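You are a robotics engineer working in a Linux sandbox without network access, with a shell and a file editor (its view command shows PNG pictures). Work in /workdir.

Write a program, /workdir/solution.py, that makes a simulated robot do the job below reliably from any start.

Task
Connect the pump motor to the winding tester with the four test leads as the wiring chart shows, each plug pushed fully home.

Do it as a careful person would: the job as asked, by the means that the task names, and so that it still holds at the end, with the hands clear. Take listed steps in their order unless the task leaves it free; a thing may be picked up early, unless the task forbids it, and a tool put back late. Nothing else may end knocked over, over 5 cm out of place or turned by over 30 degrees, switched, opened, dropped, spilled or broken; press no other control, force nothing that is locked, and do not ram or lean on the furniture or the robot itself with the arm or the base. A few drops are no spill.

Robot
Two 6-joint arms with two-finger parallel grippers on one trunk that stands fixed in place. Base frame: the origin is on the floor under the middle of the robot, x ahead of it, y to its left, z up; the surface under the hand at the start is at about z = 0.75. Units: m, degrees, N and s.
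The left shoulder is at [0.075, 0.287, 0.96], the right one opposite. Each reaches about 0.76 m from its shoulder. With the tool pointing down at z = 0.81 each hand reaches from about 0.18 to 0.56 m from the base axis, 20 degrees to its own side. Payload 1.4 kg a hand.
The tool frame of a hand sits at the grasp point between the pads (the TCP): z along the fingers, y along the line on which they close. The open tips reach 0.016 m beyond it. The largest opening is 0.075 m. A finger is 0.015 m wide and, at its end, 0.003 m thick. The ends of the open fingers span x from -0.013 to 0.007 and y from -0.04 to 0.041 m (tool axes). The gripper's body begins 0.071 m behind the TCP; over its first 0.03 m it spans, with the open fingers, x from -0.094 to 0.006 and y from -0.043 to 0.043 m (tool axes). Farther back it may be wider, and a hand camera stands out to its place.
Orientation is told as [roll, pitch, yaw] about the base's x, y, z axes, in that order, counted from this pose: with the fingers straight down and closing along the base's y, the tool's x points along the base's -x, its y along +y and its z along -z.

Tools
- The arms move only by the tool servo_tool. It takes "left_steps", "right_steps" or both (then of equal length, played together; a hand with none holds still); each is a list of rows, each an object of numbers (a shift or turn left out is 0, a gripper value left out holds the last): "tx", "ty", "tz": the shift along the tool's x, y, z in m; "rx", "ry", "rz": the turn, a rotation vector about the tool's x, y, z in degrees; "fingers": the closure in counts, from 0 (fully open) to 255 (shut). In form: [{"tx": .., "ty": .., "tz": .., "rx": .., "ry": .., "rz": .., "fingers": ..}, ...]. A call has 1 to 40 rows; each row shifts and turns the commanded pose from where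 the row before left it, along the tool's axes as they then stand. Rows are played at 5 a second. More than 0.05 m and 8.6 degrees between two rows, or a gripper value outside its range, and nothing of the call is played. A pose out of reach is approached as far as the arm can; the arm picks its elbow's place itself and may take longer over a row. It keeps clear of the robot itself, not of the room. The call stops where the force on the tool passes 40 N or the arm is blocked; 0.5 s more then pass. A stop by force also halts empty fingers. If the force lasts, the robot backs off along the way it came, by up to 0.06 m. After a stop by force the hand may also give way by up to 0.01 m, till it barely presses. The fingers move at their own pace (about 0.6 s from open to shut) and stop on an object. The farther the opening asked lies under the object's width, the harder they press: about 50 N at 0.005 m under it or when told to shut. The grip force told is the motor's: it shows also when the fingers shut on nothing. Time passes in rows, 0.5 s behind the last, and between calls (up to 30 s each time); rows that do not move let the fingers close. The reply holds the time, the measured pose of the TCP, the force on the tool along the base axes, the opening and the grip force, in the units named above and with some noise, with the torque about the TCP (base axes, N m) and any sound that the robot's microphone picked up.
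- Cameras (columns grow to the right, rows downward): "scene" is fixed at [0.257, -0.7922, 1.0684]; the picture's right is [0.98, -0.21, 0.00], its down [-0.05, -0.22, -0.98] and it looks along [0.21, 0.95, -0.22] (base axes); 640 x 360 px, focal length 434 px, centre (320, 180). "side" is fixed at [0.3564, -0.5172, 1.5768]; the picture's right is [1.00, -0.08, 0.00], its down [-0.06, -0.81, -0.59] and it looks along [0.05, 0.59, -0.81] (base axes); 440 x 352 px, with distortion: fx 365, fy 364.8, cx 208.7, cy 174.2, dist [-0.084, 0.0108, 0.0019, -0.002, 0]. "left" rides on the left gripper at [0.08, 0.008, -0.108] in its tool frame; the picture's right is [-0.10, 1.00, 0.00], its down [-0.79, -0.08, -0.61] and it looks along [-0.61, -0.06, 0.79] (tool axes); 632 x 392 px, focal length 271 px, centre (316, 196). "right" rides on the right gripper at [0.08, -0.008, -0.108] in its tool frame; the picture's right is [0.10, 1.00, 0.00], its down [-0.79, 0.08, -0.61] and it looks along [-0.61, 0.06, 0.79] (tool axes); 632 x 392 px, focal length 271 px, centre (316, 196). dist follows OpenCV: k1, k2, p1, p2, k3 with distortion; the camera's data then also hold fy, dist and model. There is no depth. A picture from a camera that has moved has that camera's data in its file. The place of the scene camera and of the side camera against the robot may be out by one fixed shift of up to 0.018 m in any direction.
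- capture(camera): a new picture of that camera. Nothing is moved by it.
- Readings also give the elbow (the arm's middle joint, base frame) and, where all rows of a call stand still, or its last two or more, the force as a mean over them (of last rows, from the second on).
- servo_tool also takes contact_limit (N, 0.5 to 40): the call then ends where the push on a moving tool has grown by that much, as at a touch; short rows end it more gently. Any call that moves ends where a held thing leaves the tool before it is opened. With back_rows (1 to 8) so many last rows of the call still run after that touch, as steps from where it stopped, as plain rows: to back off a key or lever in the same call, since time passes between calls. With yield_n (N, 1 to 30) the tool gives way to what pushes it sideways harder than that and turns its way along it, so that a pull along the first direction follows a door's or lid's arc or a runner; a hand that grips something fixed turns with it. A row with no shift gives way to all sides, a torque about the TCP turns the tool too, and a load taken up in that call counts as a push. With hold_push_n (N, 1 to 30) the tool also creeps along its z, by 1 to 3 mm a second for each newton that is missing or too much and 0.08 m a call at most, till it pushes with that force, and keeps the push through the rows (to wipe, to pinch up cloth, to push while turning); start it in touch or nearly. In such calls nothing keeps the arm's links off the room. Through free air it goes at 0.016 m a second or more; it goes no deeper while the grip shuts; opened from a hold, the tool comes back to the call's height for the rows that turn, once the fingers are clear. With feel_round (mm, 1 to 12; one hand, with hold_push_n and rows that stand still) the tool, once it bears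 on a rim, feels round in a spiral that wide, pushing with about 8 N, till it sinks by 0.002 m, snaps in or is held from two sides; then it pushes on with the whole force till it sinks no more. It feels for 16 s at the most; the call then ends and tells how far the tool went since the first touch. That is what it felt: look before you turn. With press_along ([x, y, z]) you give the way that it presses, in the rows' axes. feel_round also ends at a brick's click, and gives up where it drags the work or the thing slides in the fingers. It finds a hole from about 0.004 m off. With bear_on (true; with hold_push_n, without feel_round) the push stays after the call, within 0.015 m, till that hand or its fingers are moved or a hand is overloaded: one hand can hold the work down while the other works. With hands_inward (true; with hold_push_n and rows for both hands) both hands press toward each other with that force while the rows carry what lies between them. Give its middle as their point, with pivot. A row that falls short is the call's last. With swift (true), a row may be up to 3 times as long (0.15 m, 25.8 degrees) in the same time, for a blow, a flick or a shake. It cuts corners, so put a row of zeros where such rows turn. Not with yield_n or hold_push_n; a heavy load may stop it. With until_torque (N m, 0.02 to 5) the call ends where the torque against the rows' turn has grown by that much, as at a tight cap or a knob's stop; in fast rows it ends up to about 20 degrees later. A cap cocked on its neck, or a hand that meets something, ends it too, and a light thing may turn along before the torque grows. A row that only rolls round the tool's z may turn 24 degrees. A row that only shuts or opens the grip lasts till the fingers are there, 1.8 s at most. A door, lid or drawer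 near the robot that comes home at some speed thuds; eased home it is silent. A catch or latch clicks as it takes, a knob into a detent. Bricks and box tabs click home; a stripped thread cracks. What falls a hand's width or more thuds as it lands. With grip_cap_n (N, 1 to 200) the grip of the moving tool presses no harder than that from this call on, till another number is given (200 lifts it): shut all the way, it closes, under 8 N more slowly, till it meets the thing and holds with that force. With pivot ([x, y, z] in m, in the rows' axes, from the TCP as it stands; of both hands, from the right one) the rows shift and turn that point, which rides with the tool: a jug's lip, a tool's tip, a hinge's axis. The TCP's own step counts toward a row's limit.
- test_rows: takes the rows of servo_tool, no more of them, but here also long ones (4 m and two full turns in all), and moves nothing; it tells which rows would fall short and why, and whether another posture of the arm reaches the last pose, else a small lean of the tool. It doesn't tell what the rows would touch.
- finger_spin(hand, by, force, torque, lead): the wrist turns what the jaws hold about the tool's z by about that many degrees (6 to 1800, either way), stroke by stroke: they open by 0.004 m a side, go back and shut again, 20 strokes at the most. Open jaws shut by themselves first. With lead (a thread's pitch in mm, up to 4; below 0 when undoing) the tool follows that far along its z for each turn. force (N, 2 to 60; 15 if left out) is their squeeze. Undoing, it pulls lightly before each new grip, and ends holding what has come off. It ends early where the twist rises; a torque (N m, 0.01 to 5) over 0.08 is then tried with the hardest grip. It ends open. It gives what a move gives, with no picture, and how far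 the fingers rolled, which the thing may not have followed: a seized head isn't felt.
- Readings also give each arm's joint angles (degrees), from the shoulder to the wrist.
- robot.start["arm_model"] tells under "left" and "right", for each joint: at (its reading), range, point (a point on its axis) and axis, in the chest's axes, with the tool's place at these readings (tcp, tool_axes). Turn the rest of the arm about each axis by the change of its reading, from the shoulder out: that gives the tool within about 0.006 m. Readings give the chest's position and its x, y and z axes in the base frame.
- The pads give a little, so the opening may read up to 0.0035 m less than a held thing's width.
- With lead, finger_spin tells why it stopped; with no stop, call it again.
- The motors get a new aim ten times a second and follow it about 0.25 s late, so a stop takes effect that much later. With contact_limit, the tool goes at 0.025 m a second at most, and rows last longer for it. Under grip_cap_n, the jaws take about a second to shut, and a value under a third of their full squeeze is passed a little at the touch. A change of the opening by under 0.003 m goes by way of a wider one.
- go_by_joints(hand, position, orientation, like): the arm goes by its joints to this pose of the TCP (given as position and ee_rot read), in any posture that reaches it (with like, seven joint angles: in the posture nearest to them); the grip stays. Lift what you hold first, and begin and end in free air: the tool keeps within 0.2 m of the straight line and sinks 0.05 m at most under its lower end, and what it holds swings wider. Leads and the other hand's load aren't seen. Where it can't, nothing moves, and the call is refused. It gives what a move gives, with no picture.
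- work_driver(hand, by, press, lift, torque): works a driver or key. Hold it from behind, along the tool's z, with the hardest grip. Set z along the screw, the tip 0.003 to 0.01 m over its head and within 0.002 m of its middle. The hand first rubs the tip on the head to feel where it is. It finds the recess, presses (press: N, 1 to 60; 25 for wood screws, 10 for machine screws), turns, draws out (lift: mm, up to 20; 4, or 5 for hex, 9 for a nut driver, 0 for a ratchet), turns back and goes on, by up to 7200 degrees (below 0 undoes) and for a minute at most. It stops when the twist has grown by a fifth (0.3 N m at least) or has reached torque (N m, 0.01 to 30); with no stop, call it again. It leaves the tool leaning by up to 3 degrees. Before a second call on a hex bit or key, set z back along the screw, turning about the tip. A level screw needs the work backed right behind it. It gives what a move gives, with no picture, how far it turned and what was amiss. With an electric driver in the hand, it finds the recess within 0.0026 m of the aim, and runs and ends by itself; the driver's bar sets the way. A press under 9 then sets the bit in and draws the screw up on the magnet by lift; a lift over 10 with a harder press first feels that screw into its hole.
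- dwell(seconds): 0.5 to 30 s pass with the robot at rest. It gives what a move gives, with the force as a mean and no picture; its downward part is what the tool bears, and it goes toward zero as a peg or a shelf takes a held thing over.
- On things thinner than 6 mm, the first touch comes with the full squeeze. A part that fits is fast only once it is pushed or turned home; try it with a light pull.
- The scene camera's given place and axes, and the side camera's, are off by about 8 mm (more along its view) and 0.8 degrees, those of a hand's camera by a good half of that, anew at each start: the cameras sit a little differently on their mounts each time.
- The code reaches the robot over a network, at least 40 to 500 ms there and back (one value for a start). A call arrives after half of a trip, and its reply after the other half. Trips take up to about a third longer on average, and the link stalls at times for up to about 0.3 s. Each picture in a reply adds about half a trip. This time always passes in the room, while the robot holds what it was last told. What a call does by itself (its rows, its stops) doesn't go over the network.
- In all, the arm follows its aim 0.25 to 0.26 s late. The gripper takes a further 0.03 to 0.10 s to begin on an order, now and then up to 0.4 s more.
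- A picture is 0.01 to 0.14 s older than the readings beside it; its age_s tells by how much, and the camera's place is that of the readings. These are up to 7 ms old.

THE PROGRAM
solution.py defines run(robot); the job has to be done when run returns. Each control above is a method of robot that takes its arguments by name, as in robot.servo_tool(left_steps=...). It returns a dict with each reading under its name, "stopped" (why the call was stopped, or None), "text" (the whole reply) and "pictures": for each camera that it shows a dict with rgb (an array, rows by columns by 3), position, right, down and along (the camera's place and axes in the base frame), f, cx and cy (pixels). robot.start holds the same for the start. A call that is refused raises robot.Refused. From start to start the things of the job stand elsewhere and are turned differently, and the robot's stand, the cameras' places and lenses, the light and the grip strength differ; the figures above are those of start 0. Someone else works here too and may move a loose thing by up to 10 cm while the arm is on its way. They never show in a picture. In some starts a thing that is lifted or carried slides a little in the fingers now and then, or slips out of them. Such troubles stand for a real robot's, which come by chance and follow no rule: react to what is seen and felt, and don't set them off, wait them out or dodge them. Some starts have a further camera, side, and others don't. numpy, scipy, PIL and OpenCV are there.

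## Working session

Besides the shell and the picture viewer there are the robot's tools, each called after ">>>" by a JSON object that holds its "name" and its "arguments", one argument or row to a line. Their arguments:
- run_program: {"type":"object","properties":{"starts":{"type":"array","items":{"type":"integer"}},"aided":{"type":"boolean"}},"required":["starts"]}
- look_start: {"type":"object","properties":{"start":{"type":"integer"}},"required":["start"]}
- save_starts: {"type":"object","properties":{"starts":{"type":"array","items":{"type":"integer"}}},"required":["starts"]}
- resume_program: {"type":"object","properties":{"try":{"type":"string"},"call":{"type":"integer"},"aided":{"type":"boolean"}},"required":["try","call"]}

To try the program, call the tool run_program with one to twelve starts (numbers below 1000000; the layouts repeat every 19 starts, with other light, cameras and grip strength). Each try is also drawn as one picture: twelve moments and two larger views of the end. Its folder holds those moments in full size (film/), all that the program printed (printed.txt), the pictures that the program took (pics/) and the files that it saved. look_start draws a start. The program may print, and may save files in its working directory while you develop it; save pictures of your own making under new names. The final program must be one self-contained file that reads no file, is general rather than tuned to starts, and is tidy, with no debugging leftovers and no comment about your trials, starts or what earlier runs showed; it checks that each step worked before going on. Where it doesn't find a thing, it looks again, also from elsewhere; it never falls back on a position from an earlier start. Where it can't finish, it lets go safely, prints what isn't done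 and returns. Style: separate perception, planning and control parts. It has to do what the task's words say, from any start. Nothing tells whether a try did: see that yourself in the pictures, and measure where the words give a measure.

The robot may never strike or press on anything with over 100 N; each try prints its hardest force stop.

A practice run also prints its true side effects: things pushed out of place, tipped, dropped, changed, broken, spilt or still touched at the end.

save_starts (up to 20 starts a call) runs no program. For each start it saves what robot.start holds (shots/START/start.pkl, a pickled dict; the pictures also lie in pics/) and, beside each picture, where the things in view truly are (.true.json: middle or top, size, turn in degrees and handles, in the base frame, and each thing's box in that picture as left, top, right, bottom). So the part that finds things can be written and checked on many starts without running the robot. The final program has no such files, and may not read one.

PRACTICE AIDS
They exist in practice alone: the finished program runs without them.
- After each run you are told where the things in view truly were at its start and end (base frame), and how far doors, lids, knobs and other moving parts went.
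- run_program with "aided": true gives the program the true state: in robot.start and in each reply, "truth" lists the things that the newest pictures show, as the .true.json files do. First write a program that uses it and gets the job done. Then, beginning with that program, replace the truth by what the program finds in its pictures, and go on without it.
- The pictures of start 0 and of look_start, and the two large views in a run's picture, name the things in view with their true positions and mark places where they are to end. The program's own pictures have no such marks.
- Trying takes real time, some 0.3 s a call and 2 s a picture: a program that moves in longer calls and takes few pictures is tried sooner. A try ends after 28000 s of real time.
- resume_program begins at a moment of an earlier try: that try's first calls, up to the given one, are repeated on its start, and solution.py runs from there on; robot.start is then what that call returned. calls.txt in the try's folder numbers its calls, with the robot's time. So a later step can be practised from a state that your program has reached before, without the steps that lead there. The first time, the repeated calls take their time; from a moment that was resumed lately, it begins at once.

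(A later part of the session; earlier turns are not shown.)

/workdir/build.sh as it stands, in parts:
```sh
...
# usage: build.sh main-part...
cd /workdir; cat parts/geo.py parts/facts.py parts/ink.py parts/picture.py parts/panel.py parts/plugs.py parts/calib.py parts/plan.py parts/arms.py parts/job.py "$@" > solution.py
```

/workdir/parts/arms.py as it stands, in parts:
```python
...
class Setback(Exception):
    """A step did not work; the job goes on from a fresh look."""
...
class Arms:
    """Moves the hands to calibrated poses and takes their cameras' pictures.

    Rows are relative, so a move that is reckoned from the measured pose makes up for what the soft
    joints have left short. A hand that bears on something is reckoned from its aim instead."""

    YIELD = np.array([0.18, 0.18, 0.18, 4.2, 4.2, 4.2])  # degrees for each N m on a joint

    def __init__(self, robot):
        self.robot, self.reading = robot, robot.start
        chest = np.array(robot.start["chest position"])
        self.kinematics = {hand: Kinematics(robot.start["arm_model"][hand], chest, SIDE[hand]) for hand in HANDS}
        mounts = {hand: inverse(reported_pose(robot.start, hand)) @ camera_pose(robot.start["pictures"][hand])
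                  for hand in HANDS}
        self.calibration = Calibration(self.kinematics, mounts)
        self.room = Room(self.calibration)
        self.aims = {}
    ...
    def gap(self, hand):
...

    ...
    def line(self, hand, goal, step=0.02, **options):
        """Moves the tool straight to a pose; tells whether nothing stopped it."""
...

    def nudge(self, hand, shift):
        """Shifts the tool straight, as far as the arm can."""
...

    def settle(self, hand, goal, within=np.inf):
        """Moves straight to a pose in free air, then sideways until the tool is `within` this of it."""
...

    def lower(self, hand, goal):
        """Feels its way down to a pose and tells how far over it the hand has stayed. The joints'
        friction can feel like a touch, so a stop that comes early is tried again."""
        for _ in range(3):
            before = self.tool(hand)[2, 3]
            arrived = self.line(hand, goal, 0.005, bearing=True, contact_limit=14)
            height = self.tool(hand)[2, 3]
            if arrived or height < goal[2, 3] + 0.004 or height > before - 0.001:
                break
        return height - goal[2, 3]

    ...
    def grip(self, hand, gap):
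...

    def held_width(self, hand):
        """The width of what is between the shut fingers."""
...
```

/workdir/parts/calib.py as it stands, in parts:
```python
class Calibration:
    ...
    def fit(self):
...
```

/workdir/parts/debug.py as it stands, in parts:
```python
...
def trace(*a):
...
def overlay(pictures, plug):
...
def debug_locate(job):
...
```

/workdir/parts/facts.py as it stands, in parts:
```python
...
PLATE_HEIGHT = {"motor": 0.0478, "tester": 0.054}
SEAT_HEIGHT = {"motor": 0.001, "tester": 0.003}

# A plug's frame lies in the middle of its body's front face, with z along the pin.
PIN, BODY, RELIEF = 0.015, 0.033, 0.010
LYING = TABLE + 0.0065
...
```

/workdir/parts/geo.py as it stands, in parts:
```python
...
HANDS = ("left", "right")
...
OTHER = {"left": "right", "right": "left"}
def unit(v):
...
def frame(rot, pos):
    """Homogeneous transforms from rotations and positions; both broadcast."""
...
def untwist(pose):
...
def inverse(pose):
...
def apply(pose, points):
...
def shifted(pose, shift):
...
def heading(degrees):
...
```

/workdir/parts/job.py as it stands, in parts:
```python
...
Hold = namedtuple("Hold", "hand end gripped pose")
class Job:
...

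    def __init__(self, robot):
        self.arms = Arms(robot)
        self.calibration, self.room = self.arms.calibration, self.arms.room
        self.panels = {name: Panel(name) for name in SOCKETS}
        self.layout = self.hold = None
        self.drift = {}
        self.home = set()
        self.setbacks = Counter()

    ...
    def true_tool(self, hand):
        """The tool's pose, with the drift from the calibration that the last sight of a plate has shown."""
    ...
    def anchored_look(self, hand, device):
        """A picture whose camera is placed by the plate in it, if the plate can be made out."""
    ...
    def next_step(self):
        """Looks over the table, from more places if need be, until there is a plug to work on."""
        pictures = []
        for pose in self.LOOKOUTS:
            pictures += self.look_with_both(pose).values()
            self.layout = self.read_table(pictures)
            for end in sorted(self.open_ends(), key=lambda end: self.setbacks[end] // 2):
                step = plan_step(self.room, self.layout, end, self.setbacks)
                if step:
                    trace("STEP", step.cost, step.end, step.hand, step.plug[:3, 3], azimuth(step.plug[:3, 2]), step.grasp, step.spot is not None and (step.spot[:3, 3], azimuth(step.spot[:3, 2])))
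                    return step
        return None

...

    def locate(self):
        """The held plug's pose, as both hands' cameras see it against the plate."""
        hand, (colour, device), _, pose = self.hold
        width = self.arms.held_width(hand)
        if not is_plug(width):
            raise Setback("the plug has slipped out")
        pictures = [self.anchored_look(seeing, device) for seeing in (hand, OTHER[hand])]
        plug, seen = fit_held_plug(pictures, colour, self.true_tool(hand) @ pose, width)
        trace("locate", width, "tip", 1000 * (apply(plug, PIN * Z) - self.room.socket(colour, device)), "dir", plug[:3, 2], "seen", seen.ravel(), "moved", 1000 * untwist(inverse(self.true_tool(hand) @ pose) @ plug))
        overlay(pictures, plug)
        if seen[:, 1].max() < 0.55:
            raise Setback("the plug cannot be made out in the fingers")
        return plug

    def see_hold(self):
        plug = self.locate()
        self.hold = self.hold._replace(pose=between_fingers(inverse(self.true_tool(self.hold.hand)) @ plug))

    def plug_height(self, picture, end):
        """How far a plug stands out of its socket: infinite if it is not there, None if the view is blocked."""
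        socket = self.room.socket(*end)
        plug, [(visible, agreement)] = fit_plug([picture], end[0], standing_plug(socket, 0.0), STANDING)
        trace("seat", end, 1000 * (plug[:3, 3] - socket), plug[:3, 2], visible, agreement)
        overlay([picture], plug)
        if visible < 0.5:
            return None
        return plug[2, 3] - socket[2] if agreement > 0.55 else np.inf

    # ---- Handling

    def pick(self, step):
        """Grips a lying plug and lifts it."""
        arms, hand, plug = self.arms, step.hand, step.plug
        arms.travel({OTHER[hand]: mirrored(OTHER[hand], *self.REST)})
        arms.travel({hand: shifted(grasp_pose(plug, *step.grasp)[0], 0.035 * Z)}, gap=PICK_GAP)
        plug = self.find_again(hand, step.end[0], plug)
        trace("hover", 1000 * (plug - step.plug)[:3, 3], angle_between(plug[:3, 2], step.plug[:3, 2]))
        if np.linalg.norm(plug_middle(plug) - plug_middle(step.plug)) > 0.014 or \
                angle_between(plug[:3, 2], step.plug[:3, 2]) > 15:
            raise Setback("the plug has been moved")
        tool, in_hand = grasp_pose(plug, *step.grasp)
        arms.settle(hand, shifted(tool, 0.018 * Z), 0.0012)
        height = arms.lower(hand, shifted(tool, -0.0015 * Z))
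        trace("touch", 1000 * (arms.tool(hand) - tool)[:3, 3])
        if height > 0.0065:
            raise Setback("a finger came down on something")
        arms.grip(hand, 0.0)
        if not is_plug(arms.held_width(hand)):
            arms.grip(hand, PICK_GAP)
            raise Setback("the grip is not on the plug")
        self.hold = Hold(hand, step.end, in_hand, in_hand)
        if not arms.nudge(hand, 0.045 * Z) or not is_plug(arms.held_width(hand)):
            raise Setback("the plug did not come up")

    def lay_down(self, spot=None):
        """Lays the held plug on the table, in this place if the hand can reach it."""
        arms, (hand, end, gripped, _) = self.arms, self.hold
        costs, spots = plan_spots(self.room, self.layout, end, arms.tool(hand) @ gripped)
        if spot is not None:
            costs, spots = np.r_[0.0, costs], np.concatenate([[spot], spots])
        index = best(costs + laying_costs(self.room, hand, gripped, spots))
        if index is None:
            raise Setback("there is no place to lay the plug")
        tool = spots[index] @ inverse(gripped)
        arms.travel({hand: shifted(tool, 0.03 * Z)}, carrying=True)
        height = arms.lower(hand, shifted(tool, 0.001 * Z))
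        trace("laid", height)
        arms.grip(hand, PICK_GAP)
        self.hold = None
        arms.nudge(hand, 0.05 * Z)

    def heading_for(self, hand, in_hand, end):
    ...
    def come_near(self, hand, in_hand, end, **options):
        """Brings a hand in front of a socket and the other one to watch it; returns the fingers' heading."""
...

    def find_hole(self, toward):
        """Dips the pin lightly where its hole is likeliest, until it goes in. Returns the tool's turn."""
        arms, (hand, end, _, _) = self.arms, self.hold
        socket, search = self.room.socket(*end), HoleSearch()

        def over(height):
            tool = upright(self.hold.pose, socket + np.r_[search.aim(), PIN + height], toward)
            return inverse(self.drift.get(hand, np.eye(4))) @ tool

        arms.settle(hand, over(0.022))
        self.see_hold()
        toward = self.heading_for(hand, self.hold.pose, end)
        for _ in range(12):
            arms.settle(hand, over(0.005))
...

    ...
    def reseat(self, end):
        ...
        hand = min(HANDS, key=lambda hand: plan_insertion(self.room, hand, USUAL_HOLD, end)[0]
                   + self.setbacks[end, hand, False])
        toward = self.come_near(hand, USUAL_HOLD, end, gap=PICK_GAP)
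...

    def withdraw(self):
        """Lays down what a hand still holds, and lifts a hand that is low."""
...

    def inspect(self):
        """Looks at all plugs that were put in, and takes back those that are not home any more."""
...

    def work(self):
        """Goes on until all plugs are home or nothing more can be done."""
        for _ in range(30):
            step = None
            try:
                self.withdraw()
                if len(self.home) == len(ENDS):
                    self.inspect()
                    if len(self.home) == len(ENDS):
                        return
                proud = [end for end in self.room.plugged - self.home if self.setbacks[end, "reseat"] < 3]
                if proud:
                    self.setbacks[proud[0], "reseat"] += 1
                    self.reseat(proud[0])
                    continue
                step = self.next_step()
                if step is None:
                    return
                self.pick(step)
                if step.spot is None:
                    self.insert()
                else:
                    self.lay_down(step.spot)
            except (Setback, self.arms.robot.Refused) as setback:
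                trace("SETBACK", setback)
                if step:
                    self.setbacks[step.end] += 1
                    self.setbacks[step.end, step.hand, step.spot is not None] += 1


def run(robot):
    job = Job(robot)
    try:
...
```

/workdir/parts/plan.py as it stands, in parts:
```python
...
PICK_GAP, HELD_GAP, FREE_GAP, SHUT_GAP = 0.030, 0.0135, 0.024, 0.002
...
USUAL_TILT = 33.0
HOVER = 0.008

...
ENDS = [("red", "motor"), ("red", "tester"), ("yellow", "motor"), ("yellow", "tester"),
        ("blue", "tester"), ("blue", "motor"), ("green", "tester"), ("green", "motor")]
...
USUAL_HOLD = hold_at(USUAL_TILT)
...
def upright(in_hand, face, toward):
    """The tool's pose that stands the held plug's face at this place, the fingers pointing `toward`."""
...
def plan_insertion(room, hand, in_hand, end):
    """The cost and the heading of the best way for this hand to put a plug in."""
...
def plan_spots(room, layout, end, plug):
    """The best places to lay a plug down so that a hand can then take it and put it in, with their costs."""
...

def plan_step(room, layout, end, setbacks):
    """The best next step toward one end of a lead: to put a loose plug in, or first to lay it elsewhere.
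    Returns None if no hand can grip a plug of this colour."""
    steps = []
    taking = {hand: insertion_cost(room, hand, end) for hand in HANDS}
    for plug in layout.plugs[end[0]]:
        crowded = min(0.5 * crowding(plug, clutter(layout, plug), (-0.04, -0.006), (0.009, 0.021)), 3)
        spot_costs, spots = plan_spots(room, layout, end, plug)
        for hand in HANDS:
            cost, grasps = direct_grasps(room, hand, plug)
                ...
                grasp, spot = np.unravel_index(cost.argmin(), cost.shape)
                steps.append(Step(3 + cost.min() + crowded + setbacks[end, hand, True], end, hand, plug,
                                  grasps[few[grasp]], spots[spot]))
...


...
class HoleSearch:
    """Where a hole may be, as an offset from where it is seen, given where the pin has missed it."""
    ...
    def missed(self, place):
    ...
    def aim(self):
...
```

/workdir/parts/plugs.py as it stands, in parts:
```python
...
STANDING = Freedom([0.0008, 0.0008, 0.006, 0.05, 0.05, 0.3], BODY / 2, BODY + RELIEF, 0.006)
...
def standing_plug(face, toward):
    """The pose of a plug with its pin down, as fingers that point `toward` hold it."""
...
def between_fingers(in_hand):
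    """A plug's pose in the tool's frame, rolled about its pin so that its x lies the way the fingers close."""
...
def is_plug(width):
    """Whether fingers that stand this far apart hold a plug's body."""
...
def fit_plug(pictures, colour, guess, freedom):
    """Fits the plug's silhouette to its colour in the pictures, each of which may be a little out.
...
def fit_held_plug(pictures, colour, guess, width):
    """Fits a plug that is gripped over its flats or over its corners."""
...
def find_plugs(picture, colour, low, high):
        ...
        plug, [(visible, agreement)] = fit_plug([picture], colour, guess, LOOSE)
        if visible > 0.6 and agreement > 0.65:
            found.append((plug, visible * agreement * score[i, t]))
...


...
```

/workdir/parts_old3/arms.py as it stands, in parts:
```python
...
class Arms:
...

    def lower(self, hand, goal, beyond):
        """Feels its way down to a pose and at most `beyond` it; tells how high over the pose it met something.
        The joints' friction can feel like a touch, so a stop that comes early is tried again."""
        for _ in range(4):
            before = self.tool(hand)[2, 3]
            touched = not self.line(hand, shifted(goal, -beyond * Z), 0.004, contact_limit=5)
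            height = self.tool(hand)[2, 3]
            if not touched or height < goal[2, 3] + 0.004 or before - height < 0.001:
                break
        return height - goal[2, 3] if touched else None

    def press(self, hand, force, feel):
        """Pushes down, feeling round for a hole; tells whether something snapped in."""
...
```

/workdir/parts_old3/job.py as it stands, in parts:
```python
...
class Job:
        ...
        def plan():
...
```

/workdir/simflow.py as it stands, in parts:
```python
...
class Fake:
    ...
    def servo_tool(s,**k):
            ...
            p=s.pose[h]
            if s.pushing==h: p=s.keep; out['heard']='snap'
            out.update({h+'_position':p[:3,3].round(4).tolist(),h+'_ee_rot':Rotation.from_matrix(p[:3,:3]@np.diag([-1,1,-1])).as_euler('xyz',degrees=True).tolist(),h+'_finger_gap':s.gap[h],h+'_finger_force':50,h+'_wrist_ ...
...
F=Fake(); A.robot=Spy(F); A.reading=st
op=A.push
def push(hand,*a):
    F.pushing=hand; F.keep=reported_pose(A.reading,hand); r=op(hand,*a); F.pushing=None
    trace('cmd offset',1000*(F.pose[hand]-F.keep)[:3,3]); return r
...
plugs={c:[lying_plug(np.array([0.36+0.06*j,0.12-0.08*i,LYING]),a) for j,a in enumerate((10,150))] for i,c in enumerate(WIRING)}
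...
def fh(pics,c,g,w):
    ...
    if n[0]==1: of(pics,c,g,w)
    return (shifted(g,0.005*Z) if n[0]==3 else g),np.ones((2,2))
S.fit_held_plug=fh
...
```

```bash
cd /workdir && python3 - <<'EOF'
def sub(f,a,b):
    s=open(f).read(); assert s.count(a)==1,(f,a,s.count(a)); open(f,'w').write(s.replace(a,b))
def between(f,a,b,new):
    s=open(f).read(); i=s.index(a); j=s.index(b,i); open(f,'w').write(s[:i]+new+s[j:])
sub('parts/facts.py','SEAT_HEIGHT = {"motor": 0.001, "tester": 0.003}','SEAT_HEIGHT = {"motor": 0.0005, "tester": 0.0014}')
sub('parts/facts.py','PIN, BODY, RELIEF = 0.015,','PIN, BODY, RELIEF = 0.013,')
sub('parts/plugs.py','if visible > 0.6 and agreement > 0.65:','if visible > 0.6 and agreement > 0.75:')
sub('parts/plan.py','HOVER = 0.008','HOVER = 0.01')
between('parts/arms.py','    def lower(','    def push(','''    def lower(self, hand, goal, beyond):
        """Feels its way down to a pose and so far beyond, and tells how far over that pose the hand has
        stayed. The joints' friction can feel like a touch, so a stop that comes early is tried again."""
        for _ in range(3):
            before = self.tool(hand)[2, 3]
            arrived = self.line(hand, shifted(goal, -beyond * Z), 0.005, bearing=True, contact_limit=14)
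            height = self.tool(hand)[2, 3]
            if arrived or height < goal[2, 3] - 0.001 or height > before - 0.001:
                break
        return height - goal[2, 3]

''')
J='parts/job.py'
sub(J,'''        height = arms.lower(hand, shifted(tool, -0.0015 * Z))''','''        height = arms.lower(hand, tool, 0.0065)''')
sub(J,'if height > 0.0065:','if height > 0.008:')
sub(J,'height = arms.lower(hand, shifted(tool, 0.001 * Z))','height = arms.lower(hand, tool, 0.002)')
between(J,'    def locate(self):','    # ---- Handling','''    def locate(self):
        """The held plug's pose as both hands' cameras see it against the plate, and the poorer agreement."""
        hand, (colour, device), _, pose = self.hold
        width = self.arms.held_width(hand)
        if not is_plug(width):
            raise Setback("the plug has slipped out")
        pictures = [self.anchored_look(seeing, device) for seeing in (hand, OTHER[hand])]
        plug, seen = fit_held_plug(pictures, colour, self.true_tool(hand) @ pose, width)
        trace("locate", width, "tip", 1000 * (apply(plug, PIN * Z) - self.room.socket(colour, device)), "dir", plug[:3, 2], "seen", seen.ravel(), "moved", 1000 * untwist(inverse(self.true_tool(hand) @ pose) @ plug))
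        overlay(pictures, plug)
        if seen[:, 1].max() < 0.55:
            raise Setback("the plug cannot be made out in the fingers")
        return plug, seen[seen[:, 0] > 0.1, 1].min(initial=1.0)

    def see_hold(self):
        """Takes note of how the plug sits in the fingers, which must be much as it was gripped."""
        plug, agreement = self.locate()
        pose = between_fingers(inverse(self.true_tool(self.hold.hand)) @ plug)
        slide = (inverse(self.hold.gripped) @ pose)[:3, 3]
        trace("hold", 1000 * slide, agreement)
        if agreement < 0.5 or np.abs(slide - 0.001 * Y).max() > 0.0055:
            raise Setback("the plug has slid in the fingers")
        self.hold = self.hold._replace(pose=frame(self.hold.gripped[:3, :3], pose[:3, 3]))

    def pin_tip(self):
        """Where the held plug's pin ends, from the mouth of its socket."""
        return apply(self.locate()[0], PIN * Z) - self.room.socket(*self.hold.end)

    def plug_height(self, picture, end):
        """How far a plug stands out of its socket: infinite if it is not there, None if the view is blocked."""
        socket = self.room.socket(*end)
        plug, [(visible, agreement)] = fit_plug([picture], end[0], standing_plug(socket, 0.0), STANDING)
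        trace("seat", end, 1000 * (plug[:3, 3] - socket), plug[:3, 2], visible, agreement)
        overlay([picture], plug)
        if visible < 0.5:
            return None
        return abs(plug[2, 3] - socket[2]) if agreement > 0.75 else np.inf

''')
between(J,'    def find_hole(','    def withdraw(','''    def push(self, rot, force):
        """Pushes the held plug down; tells whether it has snapped home."""
        arms, hand = self.arms, self.hold.hand
        snaps, start = arms.snaps, arms.tool(hand)
        arms.push(hand, frame(rot, arms.tool(hand)[:3, 3] - 0.003 * Z), self.hold.pose[:3, 3], force)
        trace("pushed", force, arms.snaps > snaps, 1000 * (arms.tool(hand) - start)[:3, 3], np.degrees(Rotation.from_matrix(arms.tool(hand)[:3, :3] @ rot.T).as_rotvec()), arms.reading.get(hand + "_mean force"))
        return arms.snaps > snaps

    def ease(self, tool):
        self.arms.push(self.hold.hand, tool, self.hold.pose[:3, 3], 0.0)
        trace("eased", 1000 * (self.arms.tool(self.hold.hand) - tool)[:3, 3], self.arms.reading.get(self.hold.hand + "_mean force"))

    def try_hole(self, mouth):
        """Dips the pin to the tool's pose `mouth` and leans on it; returns where its tip has got to."""
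        hand, drift = self.hold.hand, dict(self.drift)
        self.arms.line(hand, shifted(mouth, -0.005 * Z), 0.004, bearing=True)
        trace("dipped", 1000 * (self.arms.tool(hand) - mouth)[:3, 3])
        if self.push(mouth[:3, :3], self.LIGHT_PUSH):
            return -PIN * Z
        self.drift[hand] = shifted(drift.get(hand, np.eye(4)), Arms.FLEX * self.LIGHT_PUSH)
        tip = self.pin_tip()
        self.drift = drift
        return tip

    def push_home(self, mouth):
        """Pushes the plug, whose pin is in its hole, harder until it snaps in, and eases off.
        Tells whether it has snapped."""
        snaps = self.arms.snaps
        for force in self.HARD_PUSHES:
            if self.push(mouth[:3, :3], force) or self.arms.reading["stopped"]:
                break
        self.ease(shifted(mouth, -(PIN if self.arms.snaps > snaps else 0.7 * PIN) * Z))
        return self.arms.snaps > snaps

    def plug_in(self, toward):
        """Tries the pin where its hole is likeliest until it goes in. Tells whether it has snapped home."""
        arms, (hand, end, _, _) = self.arms, self.hold
        socket, search = self.room.socket(*end), HoleSearch()

        def over(height):
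            tool = upright(self.hold.pose, socket + np.r_[search.aim(), PIN + height], toward)
            return inverse(self.drift.get(hand, np.eye(4))) @ tool

        arms.settle(hand, over(0.022))
        self.see_hold()
        toward = self.heading_for(hand, self.hold.pose, end)
        for _ in range(9):
            arms.settle(hand, over(0.006))
            self.see_hold()
            arms.settle(hand, over(0.003), 0.0004)
            astray = (arms.tool(hand) - over(0.0))[:3, 3]
            trace("ready", 1000 * search.aim(), 1000 * astray)
            mouth, snaps = shifted(arms.tool(hand), -astray[2] * Z), arms.snaps
            tip = self.try_hole(mouth)
            if arms.snaps > snaps:
                self.ease(shifted(mouth, -PIN * Z))
                return True
            if tip[2] < -0.002 and np.linalg.norm(tip[:2]) < 0.0035:
                trace("CAUGHT", 1000 * tip)
                if self.push_home(mouth):
                    return True
                tip = self.pin_tip()
                if tip[2] < -0.6 * PIN and np.linalg.norm(tip[:2]) < 0.0035:
                    return False
            trace("MISSED", 1000 * tip)
            self.ease(shifted(mouth, 0.003 * Z))
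            search.missed(search.aim() + astray[:2])
        raise Setback("the pin does not find its hole")

    def let_go(self):
        """Opens the fingers around a plug that stands in its socket and draws them back."""
        arms, (hand, end, _, _) = self.arms, self.hold
        self.room.plugged.add(end)
        debug_locate(self)
        arms.grip(hand, FREE_GAP)
        self.hold = None
        back = -unit(arms.tool(hand)[:3, 2] * [1, 1, 0])
        arms.nudge(hand, 0.035 * back + 0.004 * Z)
        arms.nudge(hand, 0.04 * back + 0.04 * Z)
        height = self.plug_height(self.anchored_look(OTHER[hand], end[1]), end)
        self.calibration.fit()
        return height

    def insert(self):
        """Puts the held plug in its socket."""
        arms, (hand, end, gripped, _) = self.arms, self.hold
        toward = self.come_near(hand, gripped, end, carrying=True)
        try:
            snapped = self.plug_in(toward)
        except Setback:
            if not is_plug(arms.gap(hand)):
                self.room.plugged.add(end)
                arms.grip(hand, FREE_GAP)
                self.hold = None
            arms.nudge(hand, 0.02 * Z)
            arms.nudge(hand, 0.01 * Z - 0.05 * heading(toward))
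            raise
        self.let_go()
        if not snapped:
            raise Setback("the plug has not snapped home")
        self.home.add(end)
        trace("HOME", end)

    def reseat(self, end):
        """Grips a plug that stands in its socket anew and pushes it home."""
        arms, socket = self.arms, self.room.socket(*end)
        hand = min(HANDS, key=lambda hand: plan_insertion(self.room, hand, USUAL_HOLD, end)[0])
        toward = self.come_near(hand, USUAL_HOLD, end, gap=PICK_GAP)
        pictures = [self.anchored_look(seeing, end[1]) for seeing in (hand, OTHER[hand])]
        plug, seen = fit_plug(pictures, end[0], standing_plug(socket + 0.004 * Z, 0.0), STANDING)
        trace("reseat", 1000 * (plug[:3, 3] - socket), plug[:3, 2], seen.ravel())
        overlay(pictures, plug)
        if seen[:, 1].max() < 0.7:
            self.room.plugged.remove(end)
            raise Setback("the plug is out of its socket")
        tool = inverse(self.drift.get(hand, np.eye(4))) @ upright(USUAL_HOLD, plug[:3, 3], toward)
        arms.settle(hand, shifted(tool, -0.03 * tool[:3, 2]), 0.0015)
        arms.settle(hand, tool, 0.0015)
        arms.grip(hand, 0.0)
        self.hold = Hold(hand, end, USUAL_HOLD, USUAL_HOLD)
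        mouth = shifted(arms.tool(hand), (socket[2] + PIN - plug[2, 3]) * Z)
        snapped = is_plug(arms.held_width(hand)) and (self.push(tool[:3, :3], self.LIGHT_PUSH) | self.push_home(mouth))
        height = self.let_go()
        if not snapped and (height is None or height > 0.0015):
            raise Setback("the plug is not home")
        self.home.add(end)
        trace("HOME", end)

''')
sub(J,'''    def __init__(self, robot):
        self.arms = Arms(robot)''','''    LIGHT_PUSH, HARD_PUSHES = 11, (17, 23, 28)

    def __init__(self, robot):
        self.arms = Arms(robot)''')
sub('parts/arms.py','''for each N m on a joint
''','''for each N m on a joint
    FLEX = np.array([0.00015, 0.0, 0.00045])  # from a tool's reading to its place, for each N that it presses down
''')
sub(J,'self.setbacks = Counter()','self.tried = []\n        self.reseats = Counter()')
sub(J,'''key=lambda end: self.setbacks[end] // 2):
                step = plan_step(self.room, self.layout, end, self.setbacks)''','''key=lambda end: sum(step.end == end for step in self.tried) // 3):
                step = plan_step(self.room, self.layout, end, self.tried)''')
between(J,'    def work(self):','def run(robot)','''    def work(self):
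        """Goes on until all plugs are home or nothing more can be done."""
        for _ in range(36):
            try:
                self.withdraw()
                if len(self.home) == len(ENDS):
                    self.inspect()
                    if len(self.home) == len(ENDS):
                        return
                proud = [end for end in self.room.plugged - self.home if self.reseats[end] < 3]
                if proud:
                    self.reseats[proud[0]] += 1
                    self.reseat(proud[0])
                    continue
                step = self.next_step()
                if step is None:
                    return
                self.tried.append(step)
                self.pick(step)
                if step.spot is None:
                    self.insert()
                else:
                    self.lay_down(step.spot)
            except (Setback, self.arms.robot.Refused) as setback:
                trace("SETBACK", setback)


''')
P='parts/plan.py'
sub(P,'def plan_step(room, layout, end, setbacks):','def plan_step(room, layout, end, tried):')
sub(P,'''    Returns None if no hand can grip a plug of this colour."""
    steps = []
''','''    What has been tried costs more. Returns None if no hand can grip a plug of this colour."""
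    steps = []
    alike = Counter((step.hand, step.spot is None) for step in tried if step.end == end)
''')
sub(P,'''        spot_costs, spots = plan_spots(room, layout, end, plug)
''','''        crowded += sum(step.end[0] == end[0] and np.linalg.norm((step.plug - plug)[:3, 3]) < 0.015 for step in tried)
        spot_costs, spots = plan_spots(room, layout, end, plug)
''')
sub(P,'setbacks[end, hand, False]','alike[hand, True]')
sub(P,'setbacks[end, hand, True]','2 * alike[hand, False]')
EOF
grep -n "setbacks" parts/*.py; ./build.sh parts/debug.py && python3 - <<'EOF'
s=open('/workdir/simflow.py').read()
s=s.replace("return (shifted(g,0.005*Z) if n[0]==3 else g),np.ones((2,2))","return (shifted(g,0.012*Z) if n[0]==3 else g),np.ones((2,2))")
s=s.replace("if s.pushing==h: p=s.keep; out['heard']='snap'","if s.pushing==h: p=s.keep; out['heard']='snap' if s.force>12 else ''")
s=s.replace("F.pushing=hand;","F.force=a[-1]; F.pushing=hand if a[-1] else None;")
open('/workdir/simflow.py','w').write(s)
EOF
time python3 simflow.py; grep -E "STEP|SETBACK|CAUGHT|MISSED|HOME" /tmp/flow/trace.txt | cut -c1-100 | head -50
```

```text
0 714.9999999999999 67.47025394439697
ok
[5] STEP 0.5961 ('red', 'motor') left [0.36   0.12   0.7565] 10.0 [33.  0.  8.] False
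[24] MISSED [ 1.5679 -0.1491 11.8919]
[33] MISSED [ 2.0511  0.0455 -0.1265]
[42] MISSED [ 0.5894 -0.2483 -0.072 ]
[51] MISSED [ 1.8244 -1.3966 -0.0138]
[60] MISSED [ 1.6066  1.099  -0.0194]
[69] MISSED [ 3.1468 -0.2381 -0.0677]
[78] MISSED [ 0.4516 -1.4976 -0.1574]
[87] MISSED [ 0.3281  1.0938 -0.0701]
[96] MISSED [ 2.8855  1.1042 -0.0656]
[99] SETBACK the pin does not find its hole
[108] STEP 0.23 ('yellow', 'motor') left [ 0.36   -0.04    0.7565] 10.0 [30.  0.  0.] False
[127] MISSED [ 1.6835 -0.2018 -0.0649]
[136] MISSED [ 1.0818  0.0862 -0.1387]
[145] MISSED [ 2.5805 -0.4878 -0.1   ]
[154] MISSED [ 2.1199  0.9615 -0.0861]
[163] MISSED [ 1.155  -1.4614 -0.0394]
[172] MISSED [ 0.0925  0.2762 -0.0993]
[181] MISSED [ 0.8264  1.3424 -0.0355]
[190] MISSED [ 3.426   0.2888 -0.0397]
[199] MISSED [ 2.4379 -1.6503 -0.0909]
[202] SETBACK the pin does not find its hole
[211] STEP 5.077 ('yellow', 'motor') right [ 0.42   -0.04    0.7565] 150.0 [ 15.   0. 180.] (array([
[225] STEP 0.0453 ('yellow', 'motor') right [ 0.3629 -0.2162  0.7565] -80.0 [33.  0.  0.] False
[244] MISSED [ 1.5378 -0.0345 -0.0109]
[253] MISSED [ 1.9421 -0.6219 -0.0147]
[262] MISSED [ 1.6194  0.9659 -0.0283]
[271] MISSED [ 0.3565 -0.2672  0.0284]
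[280] MISSED [ 2.916   0.2038 -0.0564]
[289] MISSED [ 1.2671 -1.5392  0.0196]
[298] MISSED [0.3362 0.93   0.0112]
[307] MISSED [ 2.8429 -1.2953 -0.0319]
[316] MISSED [2.6005 1.3938 0.0351]
[319] SETBACK the pin does not find its hole
[328] STEP 0.4096 ('blue', 'tester') left [0.36   0.04   0.7565] 10.0 [33.  0.  8.] False
[347] MISSED [ 1.6229 -0.1942 -0.0988]
[356] MISSED [ 2.1004  0.1059 -0.017 ]
[365] MISSED [ 0.6507 -0.3984 -0.0585]
[374] MISSED [ 2.0798 -1.4936 -0.0373]
[383] MISSED [ 1.3691  1.0043 -0.0715]
[392] MISSED [ 3.0873  0.0103 -0.0619]
[401] MISSED [ 0.0201  0.4988 -0.0182]
[410] MISSED [ 0.8121 -1.6973 -0.0829]
[419] MISSED [ 2.6303  1.3093 -0.1236]
[422] SETBACK the pin does not find its hole
[431] STEP 0.3318 ('green', 'tester') left [ 0.36   -0.12    0.7565] 10.0 [30.  0.  0.] False
[450] MISSED [ 1.5009 -0.2174 -0.0485]
[459] MISSED [ 1.8671  0.2932 -0.1536]
[468] MISSED [ 0.6272 -0.5218 -0.018 ]
[477] MISSED [ 2.5267 -0.9317 -0.1051]
real	1m8.989s
user	1m10.326s
sys	0m1.044s
```

>>> {"name": "run_program", "arguments": {
  "starts": [112,113,114,115,116,117,118,119,120,121,122,123],
  "aided": true
}}

```text
start 112: the program ran to its end; ended at 509 s after 345 calls; force stops 0; side effects: none; picture: runs/013_start112/film.png
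truly, at the start (base frame, m): red test lead middle [0.393, 0.163, 0.753]; red test plug middle [0.318, 0.016, 0.756], turned 161.0 degrees; red test plug middle [0.359, 0.001, 0.756], turned 161.0 degrees; blue test lead middle [0.277, -0.339, 0.744]; blue test plug middle [0.327, -0.182, 0.756], turned -26.0 degrees; blue test plug middle [0.367, -0.201, 0.756], turned -26.0 degrees; yellow test lead middle [0.35, 0.084, 0.753]; yellow test plug middle [0.315, -0.073, 0.756], turned 173.0 degrees; yellow test plug middle [0.358, -0.079, 0.756], turned 173.0 degrees; green test lead middle [0.417, -0.233, 0.753]; green test plug middle [0.405, -0.065, 0.756], turned -15.0 degrees; green test plug middle [0.447, -0.077, 0.756], turned -15.0 degrees
truly, at the end (base frame, m): red test lead middle [0.537, -0.011, 0.818]; red test plug middle [0.552, 0.08, 0.808], turned 91.0 degrees; red test plug middle [0.559, -0.14, 0.816], turned 95.0 degrees; blue test lead middle [0.531, -0.04, 0.826]; blue test plug middle [0.552, 0.16, 0.808], turned 117.0 degrees; blue test plug middle [0.559, -0.18, 0.817], turned 89.0 degrees; yellow test lead middle [0.528, -0.036, 0.815]; yellow test plug middle [0.559, -0.22, 0.816], turned 95.0 degrees; yellow test plug middle [0.552, 0.04, 0.808], turned 92.0 degrees; green test lead middle [0.536, -0.091, 0.84]; green test plug middle [0.552, 0.12, 0.808], turned 152.0 degrees; green test plug middle [0.559, -0.26, 0.817], turned 85.0 degrees

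start 113: the program ran to its end; ended at 519 s after 356 calls; force stops 0; side effects: none; picture: runs/013_start113/film.png
truly, at the start (base frame, m): red test lead middle [0.322, 0.164, 0.753]; red test plug middle [0.274, 0.019, 0.756], turned 150.0 degrees; red test plug middle [0.312, -0.003, 0.756], turned 150.0 degrees; blue test lead middle [0.283, -0.288, 0.753]; blue test plug middle [0.27, -0.123, 0.756], turned -3.0 degrees; blue test plug middle [0.314, -0.125, 0.756], turned -3.0 degrees; yellow test lead middle [0.38, 0.223, 0.753]; yellow test plug middle [0.351, 0.063, 0.756], turned 169.0 degrees; yellow test plug middle [0.394, 0.055, 0.756], turned 169.0 degrees; green test lead middle [0.422, -0.282, 0.753]; green test plug middle [0.384, -0.141, 0.756], turned 34.0 degrees; green test plug middle [0.42, -0.117, 0.756], turned 34.0 degrees
truly, at the end (base frame, m): red test lead middle [0.468, 0.036, 0.813]; red test plug middle [0.509, -0.09, 0.816], turned 88.0 degrees; red test plug middle [0.502, 0.13, 0.808], turned 91.0 degrees; blue test lead middle [0.481, 0.008, 0.827]; blue test plug middle [0.502, 0.21, 0.808], turned 158.0 degrees; blue test plug middle [0.509, -0.13, 0.817], turned 90.0 degrees; yellow test lead middle [0.49, 0.018, 0.832]; yellow test plug middle [0.502, 0.09, 0.808], turned 90.0 degrees; yellow test plug middle [0.509, -0.17, 0.816], turned 120.0 degrees; green test lead middle [0.557, -0.021, 0.855]; green test plug middle [0.509, -0.21, 0.816], turned 90.0 degrees; green test plug middle [0.502, 0.17, 0.808], turned 88.0 degrees

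start 114: the program ran to its end; ended at 529 s after 343 calls; force stops 0; side effects: none; picture: runs/013_start114/film.png
truly, at the start (base frame, m): red test lead middle [0.283, 0.211, 0.749]; red test plug middle [0.314, 0.049, 0.757], turned -162.0 degrees; red test plug middle [0.355, 0.062, 0.756], turned -162.0 degrees; blue test lead middle [0.351, -0.291, 0.753]; blue test plug middle [0.309, -0.131, 0.756], turned 7.0 degrees; blue test plug middle [0.353, -0.126, 0.756], turned 7.0 degrees; yellow test lead middle [0.437, 0.253, 0.753]; yellow test plug middle [0.417, 0.088, 0.756], turned -179.0 degrees; yellow test plug middle [0.461, 0.089, 0.756], turned -179.0 degrees; green test lead middle [0.402, -0.188, 0.753]; green test plug middle [0.404, -0.021, 0.756], turned -30.0 degrees; green test plug middle [0.442, -0.043, 0.756], turned -30.0 degrees
truly, at the end (base frame, m): red test lead middle [0.527, 0.085, 0.826]; red test plug middle [0.559, -0.04, 0.816], turned 62.0 degrees; red test plug middle [0.552, 0.18, 0.808], turned 85.0 degrees; blue test lead middle [0.541, 0.046, 0.841]; blue test plug middle [0.559, -0.08, 0.816], turned 118.0 degrees; blue test plug middle [0.552, 0.26, 0.808], turned 26.0 degrees; yellow test lead middle [0.538, 0.059, 0.83]; yellow test plug middle [0.552, 0.14, 0.809], turned 93.0 degrees; yellow test plug middle [0.559, -0.119, 0.816], turned 32.0 degrees; green test lead middle [0.533, 0.012, 0.828]; green test plug middle [0.559, -0.16, 0.816], turned 75.0 degrees; green test plug middle [0.552, 0.22, 0.808], turned 89.0 degrees

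start 115: the program ran to its end; ended at 533 s after 311 calls; force stops 0; side effects: none; picture: runs/013_start115/film.png
truly, at the start (base frame, m): red test lead middle [0.229, 0.21, 0.737]; red test plug middle [0.267, 0.051, 0.756], turned -155.0 degrees; red test plug middle [0.307, 0.069, 0.756], turned -154.0 degrees; blue test lead middle [0.284, -0.196, 0.753]; blue test plug middle [0.272, -0.032, 0.756], turned -4.0 degrees; blue test plug middle [0.316, -0.035, 0.756], turned -4.0 degrees; yellow test lead middle [0.385, 0.278, 0.753]; yellow test plug middle [0.366, 0.114, 0.756], turned -179.0 degrees; yellow test plug middle [0.41, 0.114, 0.756], turned -179.0 degrees; green test lead middle [0.352, -0.342, 0.753]; green test plug middle [0.304, -0.183, 0.756], turned 9.0 degrees; green test plug middle [0.348, -0.176, 0.756], turned 9.0 degrees
truly, at the end (base frame, m): red test lead middle [0.477, 0.068, 0.82]; red test plug middle [0.509, -0.09, 0.816], turned 31.0 degrees; red test plug middle [0.502, 0.13, 0.808], turned 44.0 degrees; blue test lead middle [0.471, 0.007, 0.815]; blue test plug middle [0.502, 0.21, 0.808], turned 100.0 degrees; blue test plug middle [0.509, -0.13, 0.816], turned 88.0 degrees; yellow test lead middle [0.48, -0.023, 0.821]; yellow test plug middle [0.502, 0.09, 0.808], turned 90.0 degrees; yellow test plug middle [0.509, -0.169, 0.816], turned 32.0 degrees; green test lead middle [0.488, -0.046, 0.837]; green test plug middle [0.502, 0.17, 0.808], turned 147.0 degrees; green test plug middle [0.509, -0.21, 0.816], turned 89.0 degrees

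start 116: the program ran to its end; ended at 498 s after 331 calls; force stops 0; side effects: none; picture: runs/013_start116/film.png
truly, at the start (base frame, m): red test lead middle [0.345, 0.201, 0.753]; red test plug middle [0.318, 0.037, 0.756], turned 178.0 degrees; red test plug middle [0.362, 0.036, 0.756], turned 178.0 degrees; blue test lead middle [0.356, -0.272, 0.753]; blue test plug middle [0.317, -0.111, 0.756], turned 6.0 degrees; blue test plug middle [0.36, -0.107, 0.756], turned 6.0 degrees; yellow test lead middle [0.431, 0.146, 0.753]; yellow test plug middle [0.399, -0.012, 0.756], turned 167.0 degrees; yellow test plug middle [0.442, -0.022, 0.756], turned 167.0 degrees; green test lead middle [0.455, -0.306, 0.753]; green test plug middle [0.399, -0.15, 0.756], turned 12.0 degrees; green test plug middle [0.442, -0.141, 0.756], turned 12.0 degrees
truly, at the end (base frame, m): red test lead middle [0.544, -0.006, 0.821]; red test plug middle [0.552, 0.08, 0.809], turned 90.0 degrees; red test plug middle [0.559, -0.14, 0.816], turned 92.0 degrees; blue test lead middle [0.532, -0.035, 0.822]; blue test plug middle [0.552, 0.16, 0.808], turned 159.0 degrees; blue test plug middle [0.559, -0.18, 0.816], turned 89.0 degrees; yellow test lead middle [0.544, -0.069, 0.825]; yellow test plug middle [0.552, 0.04, 0.808], turned 92.0 degrees; yellow test plug middle [0.559, -0.22, 0.816], turned 32.0 degrees; green test lead middle [0.543, -0.098, 0.834]; green test plug middle [0.559, -0.26, 0.816], turned 95.0 degrees; green test plug middle [0.552, 0.12, 0.808], turned 58.0 degrees

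start 117: the program ran to its end; ended at 538 s after 383 calls; force stops 0; side effects: none; picture: runs/013_start117/film.png
truly, at the start (base frame, m): red test lead middle [0.438, 0.112, 0.753]; red test plug middle [0.461, -0.006, 0.756], turned 147.0 degrees; red test plug middle [0.498, -0.03, 0.756], turned 147.0 degrees; blue test lead middle [0.39, -0.252, 0.753]; blue test plug middle [0.323, -0.101, 0.756], turned 16.0 degrees; blue test plug middle [0.365, -0.089, 0.756], turned 16.0 degrees; yellow test lead middle [0.274, 0.139, 0.733]; yellow test plug middle [0.311, -0.02, 0.756], turned -156.0 degrees; yellow test plug middle [0.351, -0.001, 0.756], turned -155.0 degrees; green test lead middle [0.476, -0.359, 0.753]; green test plug middle [0.422, -0.203, 0.756], turned 11.0 degrees; green test plug middle [0.466, -0.194, 0.756], turned 11.0 degrees
truly, at the end (base frame, m): red test lead middle [0.546, 0.04, 0.823]; red test plug middle [0.559, -0.089, 0.817], turned -89.0 degrees; red test plug middle [0.552, 0.13, 0.808], turned -57.0 degrees; blue test lead middle [0.558, 0.021, 0.838]; blue test plug middle [0.559, -0.13, 0.816], turned 89.0 degrees; blue test plug middle [0.552, 0.21, 0.808], turned 61.0 degrees; yellow test lead middle [0.545, -0.014, 0.822]; yellow test plug middle [0.552, 0.09, 0.808], turned 22.0 degrees; yellow test plug middle [0.559, -0.17, 0.816], turned 18.0 degrees; green test lead middle [0.546, -0.037, 0.844]; green test plug middle [0.559, -0.21, 0.817], turned 88.0 degrees; green test plug middle [0.552, 0.17, 0.808], turned 107.0 degrees

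start 118: the program ran to its end; ended at 482 s after 364 calls; force stops 0; side effects: none; picture: runs/013_start118/film.png
truly, at the start (base frame, m): red test lead middle [0.325, 0.096, 0.752]; red test plug middle [0.311, -0.069, 0.756], turned -177.0 degrees; red test plug middle [0.355, -0.066, 0.756], turned -177.0 degrees; blue test lead middle [0.335, -0.391, 0.753]; blue test plug middle [0.316, -0.226, 0.756], turned -1.0 degrees; blue test plug middle [0.36, -0.227, 0.756], turned -1.0 degrees; yellow test lead middle [0.428, 0.11, 0.753]; yellow test plug middle [0.412, -0.055, 0.756], turned -178.0 degrees; yellow test plug middle [0.456, -0.054, 0.756], turned -178.0 degrees; green test lead middle [0.478, -0.366, 0.753]; green test plug middle [0.42, -0.211, 0.756], turned 13.0 degrees; green test plug middle [0.463, -0.201, 0.756], turned 13.0 degrees
truly, at the end (base frame, m): red test lead middle [0.552, -0.059, 0.824]; red test plug middle [0.552, 0.03, 0.808], turned 88.0 degrees; red test plug middle [0.559, -0.19, 0.816], turned 68.0 degrees; blue test lead middle [0.531, -0.086, 0.822]; blue test plug middle [0.552, 0.11, 0.808], turned 151.0 degrees; blue test plug middle [0.559, -0.23, 0.816], turned 88.0 degrees; yellow test lead middle [0.539, -0.117, 0.819]; yellow test plug middle [0.552, -0.01, 0.808], turned 95.0 degrees; yellow test plug middle [0.559, -0.27, 0.816], turned 117.0 degrees; green test lead middle [0.54, -0.143, 0.833]; green test plug middle [0.559, -0.31, 0.816], turned 91.0 degrees; green test plug middle [0.552, 0.07, 0.809], turned 58.0 degrees

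start 119: the program ran to its end; ended at 645 s after 415 calls; force stops 0; side effects: none; picture: runs/013_start119/film.png
truly, at the start (base frame, m): red test lead middle [0.357, 0.303, 0.753]; red test plug middle [0.31, 0.143, 0.756], turned 171.0 degrees; red test plug middle [0.351, 0.139, 0.756], turned 175.0 degrees; blue test lead middle [0.444, -0.227, 0.753]; blue test plug middle [0.427, -0.063, 0.756], turned -2.0 degrees; blue test plug middle [0.471, -0.064, 0.756], turned -2.0 degrees; yellow test lead middle [0.389, 0.269, 0.754]; yellow test plug middle [0.394, 0.103, 0.756], turned -171.0 degrees; yellow test plug middle [0.437, 0.111, 0.756], turned -169.0 degrees; green test lead middle [0.422, -0.156, 0.753]; green test plug middle [0.4, 0.008, 0.756], turned -1.0 degrees; green test plug middle [0.444, 0.008, 0.756], turned -1.0 degrees
truly, at the end (base frame, m): red test lead middle [0.547, 0.135, 0.832]; red test plug middle [0.552, 0.23, 0.808], turned 86.0 degrees; red test plug middle [0.559, 0.01, 0.816], turned 149.0 degrees; blue test lead middle [0.521, 0.133, 0.844]; blue test plug middle [0.552, 0.31, 0.809], turned 123.0 degrees; blue test plug middle [0.559, -0.03, 0.817], turned 86.0 degrees; yellow test lead middle [0.539, 0.106, 0.834]; yellow test plug middle [0.552, 0.19, 0.811], turned 171.0 degrees; yellow test plug middle [0.559, -0.069, 0.816], turned 90.0 degrees; green test lead middle [0.504, 0.006, 0.82]; green test plug middle [0.559, -0.11, 0.816], turned 57.0 degrees; green test plug middle [0.463, 0.176, 0.77], turned 9.0 degrees
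Not done: the green lead is not plugged home in PE on the motor.

start 120: the program ran to its end; ended at 1006 s after 666 calls; force stops 0; side effects: none; picture: runs/013_start120/film.png
truly, at the start (base frame, m): red test lead middle [0.345, 0.127, 0.753]; red test plug middle [0.277, -0.022, 0.756], turned 162.0 degrees; red test plug middle [0.316, -0.034, 0.756], turned 177.0 degrees; blue test lead middle [0.273, -0.284, 0.752]; blue test plug middle [0.265, -0.119, 0.756], turned -5.0 degrees; blue test plug middle [0.309, -0.123, 0.756], turned -5.0 degrees; yellow test lead middle [0.392, 0.12, 0.753]; yellow test plug middle [0.363, -0.043, 0.756], turned 174.0 degrees; yellow test plug middle [0.406, -0.044, 0.756], turned 177.0 degrees; green test lead middle [0.38, -0.302, 0.753]; green test plug middle [0.363, -0.137, 0.756], turned -2.0 degrees; green test plug middle [0.407, -0.138, 0.756], turned -2.0 degrees
truly, at the end (base frame, m): red test lead middle [0.478, 0.01, 0.817]; red test plug middle [0.502, 0.08, 0.808], turned 92.0 degrees; red test plug middle [0.509, -0.14, 0.816], turned 93.0 degrees; blue test lead middle [0.491, -0.043, 0.826]; blue test plug middle [0.502, 0.16, 0.808], turned 147.0 degrees; blue test plug middle [0.509, -0.18, 0.816], turned 86.0 degrees; yellow test lead middle [0.514, -0.042, 0.848]; yellow test plug middle [0.502, 0.04, 0.809], turned -179.0 degrees; yellow test plug middle [0.509, -0.22, 0.816], turned 83.0 degrees; green test lead middle [0.486, -0.093, 0.83]; green test plug middle [0.502, 0.12, 0.808], turned 143.0 degrees; green test plug middle [0.509, -0.26, 0.816], turned 88.0 degrees

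start 121: the program ran to its end; ended at 596 s after 384 calls; force stops 0; side effects: none; picture: runs/013_start121/film.png
truly, at the start (base frame, m): red test lead middle [0.329, 0.217, 0.752]; red test plug middle [0.315, 0.052, 0.756], turned -177.0 degrees; red test plug middle [0.359, 0.055, 0.756], turned -177.0 degrees; blue test lead middle [0.376, -0.286, 0.753]; blue test plug middle [0.323, -0.13, 0.756], turned 11.0 degrees; blue test plug middle [0.366, -0.121, 0.756], turned 11.0 degrees; yellow test lead middle [0.425, 0.322, 0.753]; yellow test plug middle [0.39, 0.16, 0.756], turned 175.0 degrees; yellow test plug middle [0.433, 0.156, 0.756], turned 175.0 degrees; green test lead middle [0.466, -0.114, 0.753]; green test plug middle [0.44, 0.034, 0.756], turned 24.0 degrees; green test plug middle [0.48, 0.052, 0.756], turned 24.0 degrees
truly, at the end (base frame, m): red test lead middle [0.549, 0.08, 0.814]; red test plug middle [0.559, -0.04, 0.816], turned -132.0 degrees; red test plug middle [0.552, 0.18, 0.808], turned 85.0 degrees; blue test lead middle [0.523, 0.064, 0.835]; blue test plug middle [0.552, 0.26, 0.808], turned -153.0 degrees; blue test plug middle [0.559, -0.08, 0.816], turned 88.0 degrees; yellow test lead middle [0.523, 0.033, 0.814]; yellow test plug middle [0.552, 0.14, 0.808], turned 91.0 degrees; yellow test plug middle [0.559, -0.12, 0.816], turned -178.0 degrees; green test lead middle [0.505, -0.149, 0.784]; green test plug middle [0.559, -0.16, 0.816], turned 62.0 degrees; green test plug middle [0.48, 0.052, 0.756], turned 24.0 degrees
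Not done: the green lead is not plugged home in PE on the motor.

start 122: the program ran to its end; ended at 978 s after 574 calls; force stops 1, the hardest at 40 N; side effects: none; picture: runs/013_start122/film.png
truly, at the start (base frame, m): red test lead middle [0.329, 0.122, 0.754]; red test plug middle [0.266, -0.03, 0.756], turned 171.0 degrees; red test plug middle [0.308, -0.043, 0.756], turned 164.0 degrees; blue test lead middle [0.31, -0.278, 0.753]; blue test plug middle [0.262, -0.12, 0.756], turned 8.0 degrees; blue test plug middle [0.306, -0.113, 0.756], turned 8.0 degrees; yellow test lead middle [0.296, 0.125, 0.753]; yellow test plug middle [0.367, -0.024, 0.757], turned -144.0 degrees; yellow test plug middle [0.41, 0.003, 0.757], turned -146.0 degrees; green test lead middle [0.333, -0.406, 0.753]; green test plug middle [0.357, -0.241, 0.757], turned -15.0 degrees; green test plug middle [0.399, -0.254, 0.756], turned -16.0 degrees
truly, at the end (base frame, m): red test lead middle [0.46, -0.018, 0.793]; red test plug middle [0.509, -0.14, 0.817], turned 82.0 degrees; red test plug middle [0.502, 0.081, 0.809], turned 101.0 degrees; blue test lead middle [0.497, -0.029, 0.822]; blue test plug middle [0.509, -0.18, 0.816], turned 88.0 degrees; blue test plug middle [0.502, 0.16, 0.808], turned 26.0 degrees; yellow test lead middle [0.492, -0.048, 0.824]; yellow test plug middle [0.502, 0.04, 0.808], turned -180.0 degrees; yellow test plug middle [0.509, -0.22, 0.816], turned 63.0 degrees; green test lead middle [0.517, -0.085, 0.851]; green test plug middle [0.509, -0.26, 0.816], turned 89.0 degrees; green test plug middle [0.502, 0.12, 0.808], turned 89.0 degrees

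start 123: the program ran to its end; ended at 565 s after 392 calls; force stops 0; side effects: none; picture: runs/013_start123/film.png
truly, at the start (base frame, m): red test lead middle [0.37, 0.274, 0.753]; red test plug middle [0.326, 0.114, 0.756], turned 172.0 degrees; red test plug middle [0.369, 0.108, 0.756], turned 172.0 degrees; blue test lead middle [0.437, -0.113, 0.753]; blue test plug middle [0.416, 0.05, 0.756], turned 2.0 degrees; blue test plug middle [0.459, 0.052, 0.756], turned 2.0 degrees; yellow test lead middle [0.446, 0.301, 0.753]; yellow test plug middle [0.411, 0.139, 0.756], turned 175.0 degrees; yellow test plug middle [0.455, 0.136, 0.756], turned 175.0 degrees; green test lead middle [0.491, -0.221, 0.753]; green test plug middle [0.429, -0.067, 0.756], turned 12.0 degrees; green test plug middle [0.472, -0.057, 0.756], turned 14.0 degrees
truly, at the end (base frame, m): red test lead middle [0.528, 0.098, 0.814]; red test plug middle [0.559, -0.04, 0.816], turned 31.0 degrees; red test plug middle [0.552, 0.18, 0.809], turned 92.0 degrees; blue test lead middle [0.54, 0.058, 0.825]; blue test plug middle [0.559, -0.08, 0.816], turned 61.0 degrees; blue test plug middle [0.552, 0.26, 0.808], turned 59.0 degrees; yellow test lead middle [0.547, 0.067, 0.83]; yellow test plug middle [0.552, 0.14, 0.808], turned 90.0 degrees; yellow test plug middle [0.559, -0.12, 0.816], turned 89.0 degrees; green test lead middle [0.549, 0.011, 0.836]; green test plug middle [0.559, -0.16, 0.816], turned 88.0 degrees; green test plug middle [0.552, 0.22, 0.808], turned 93.0 degrees
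```

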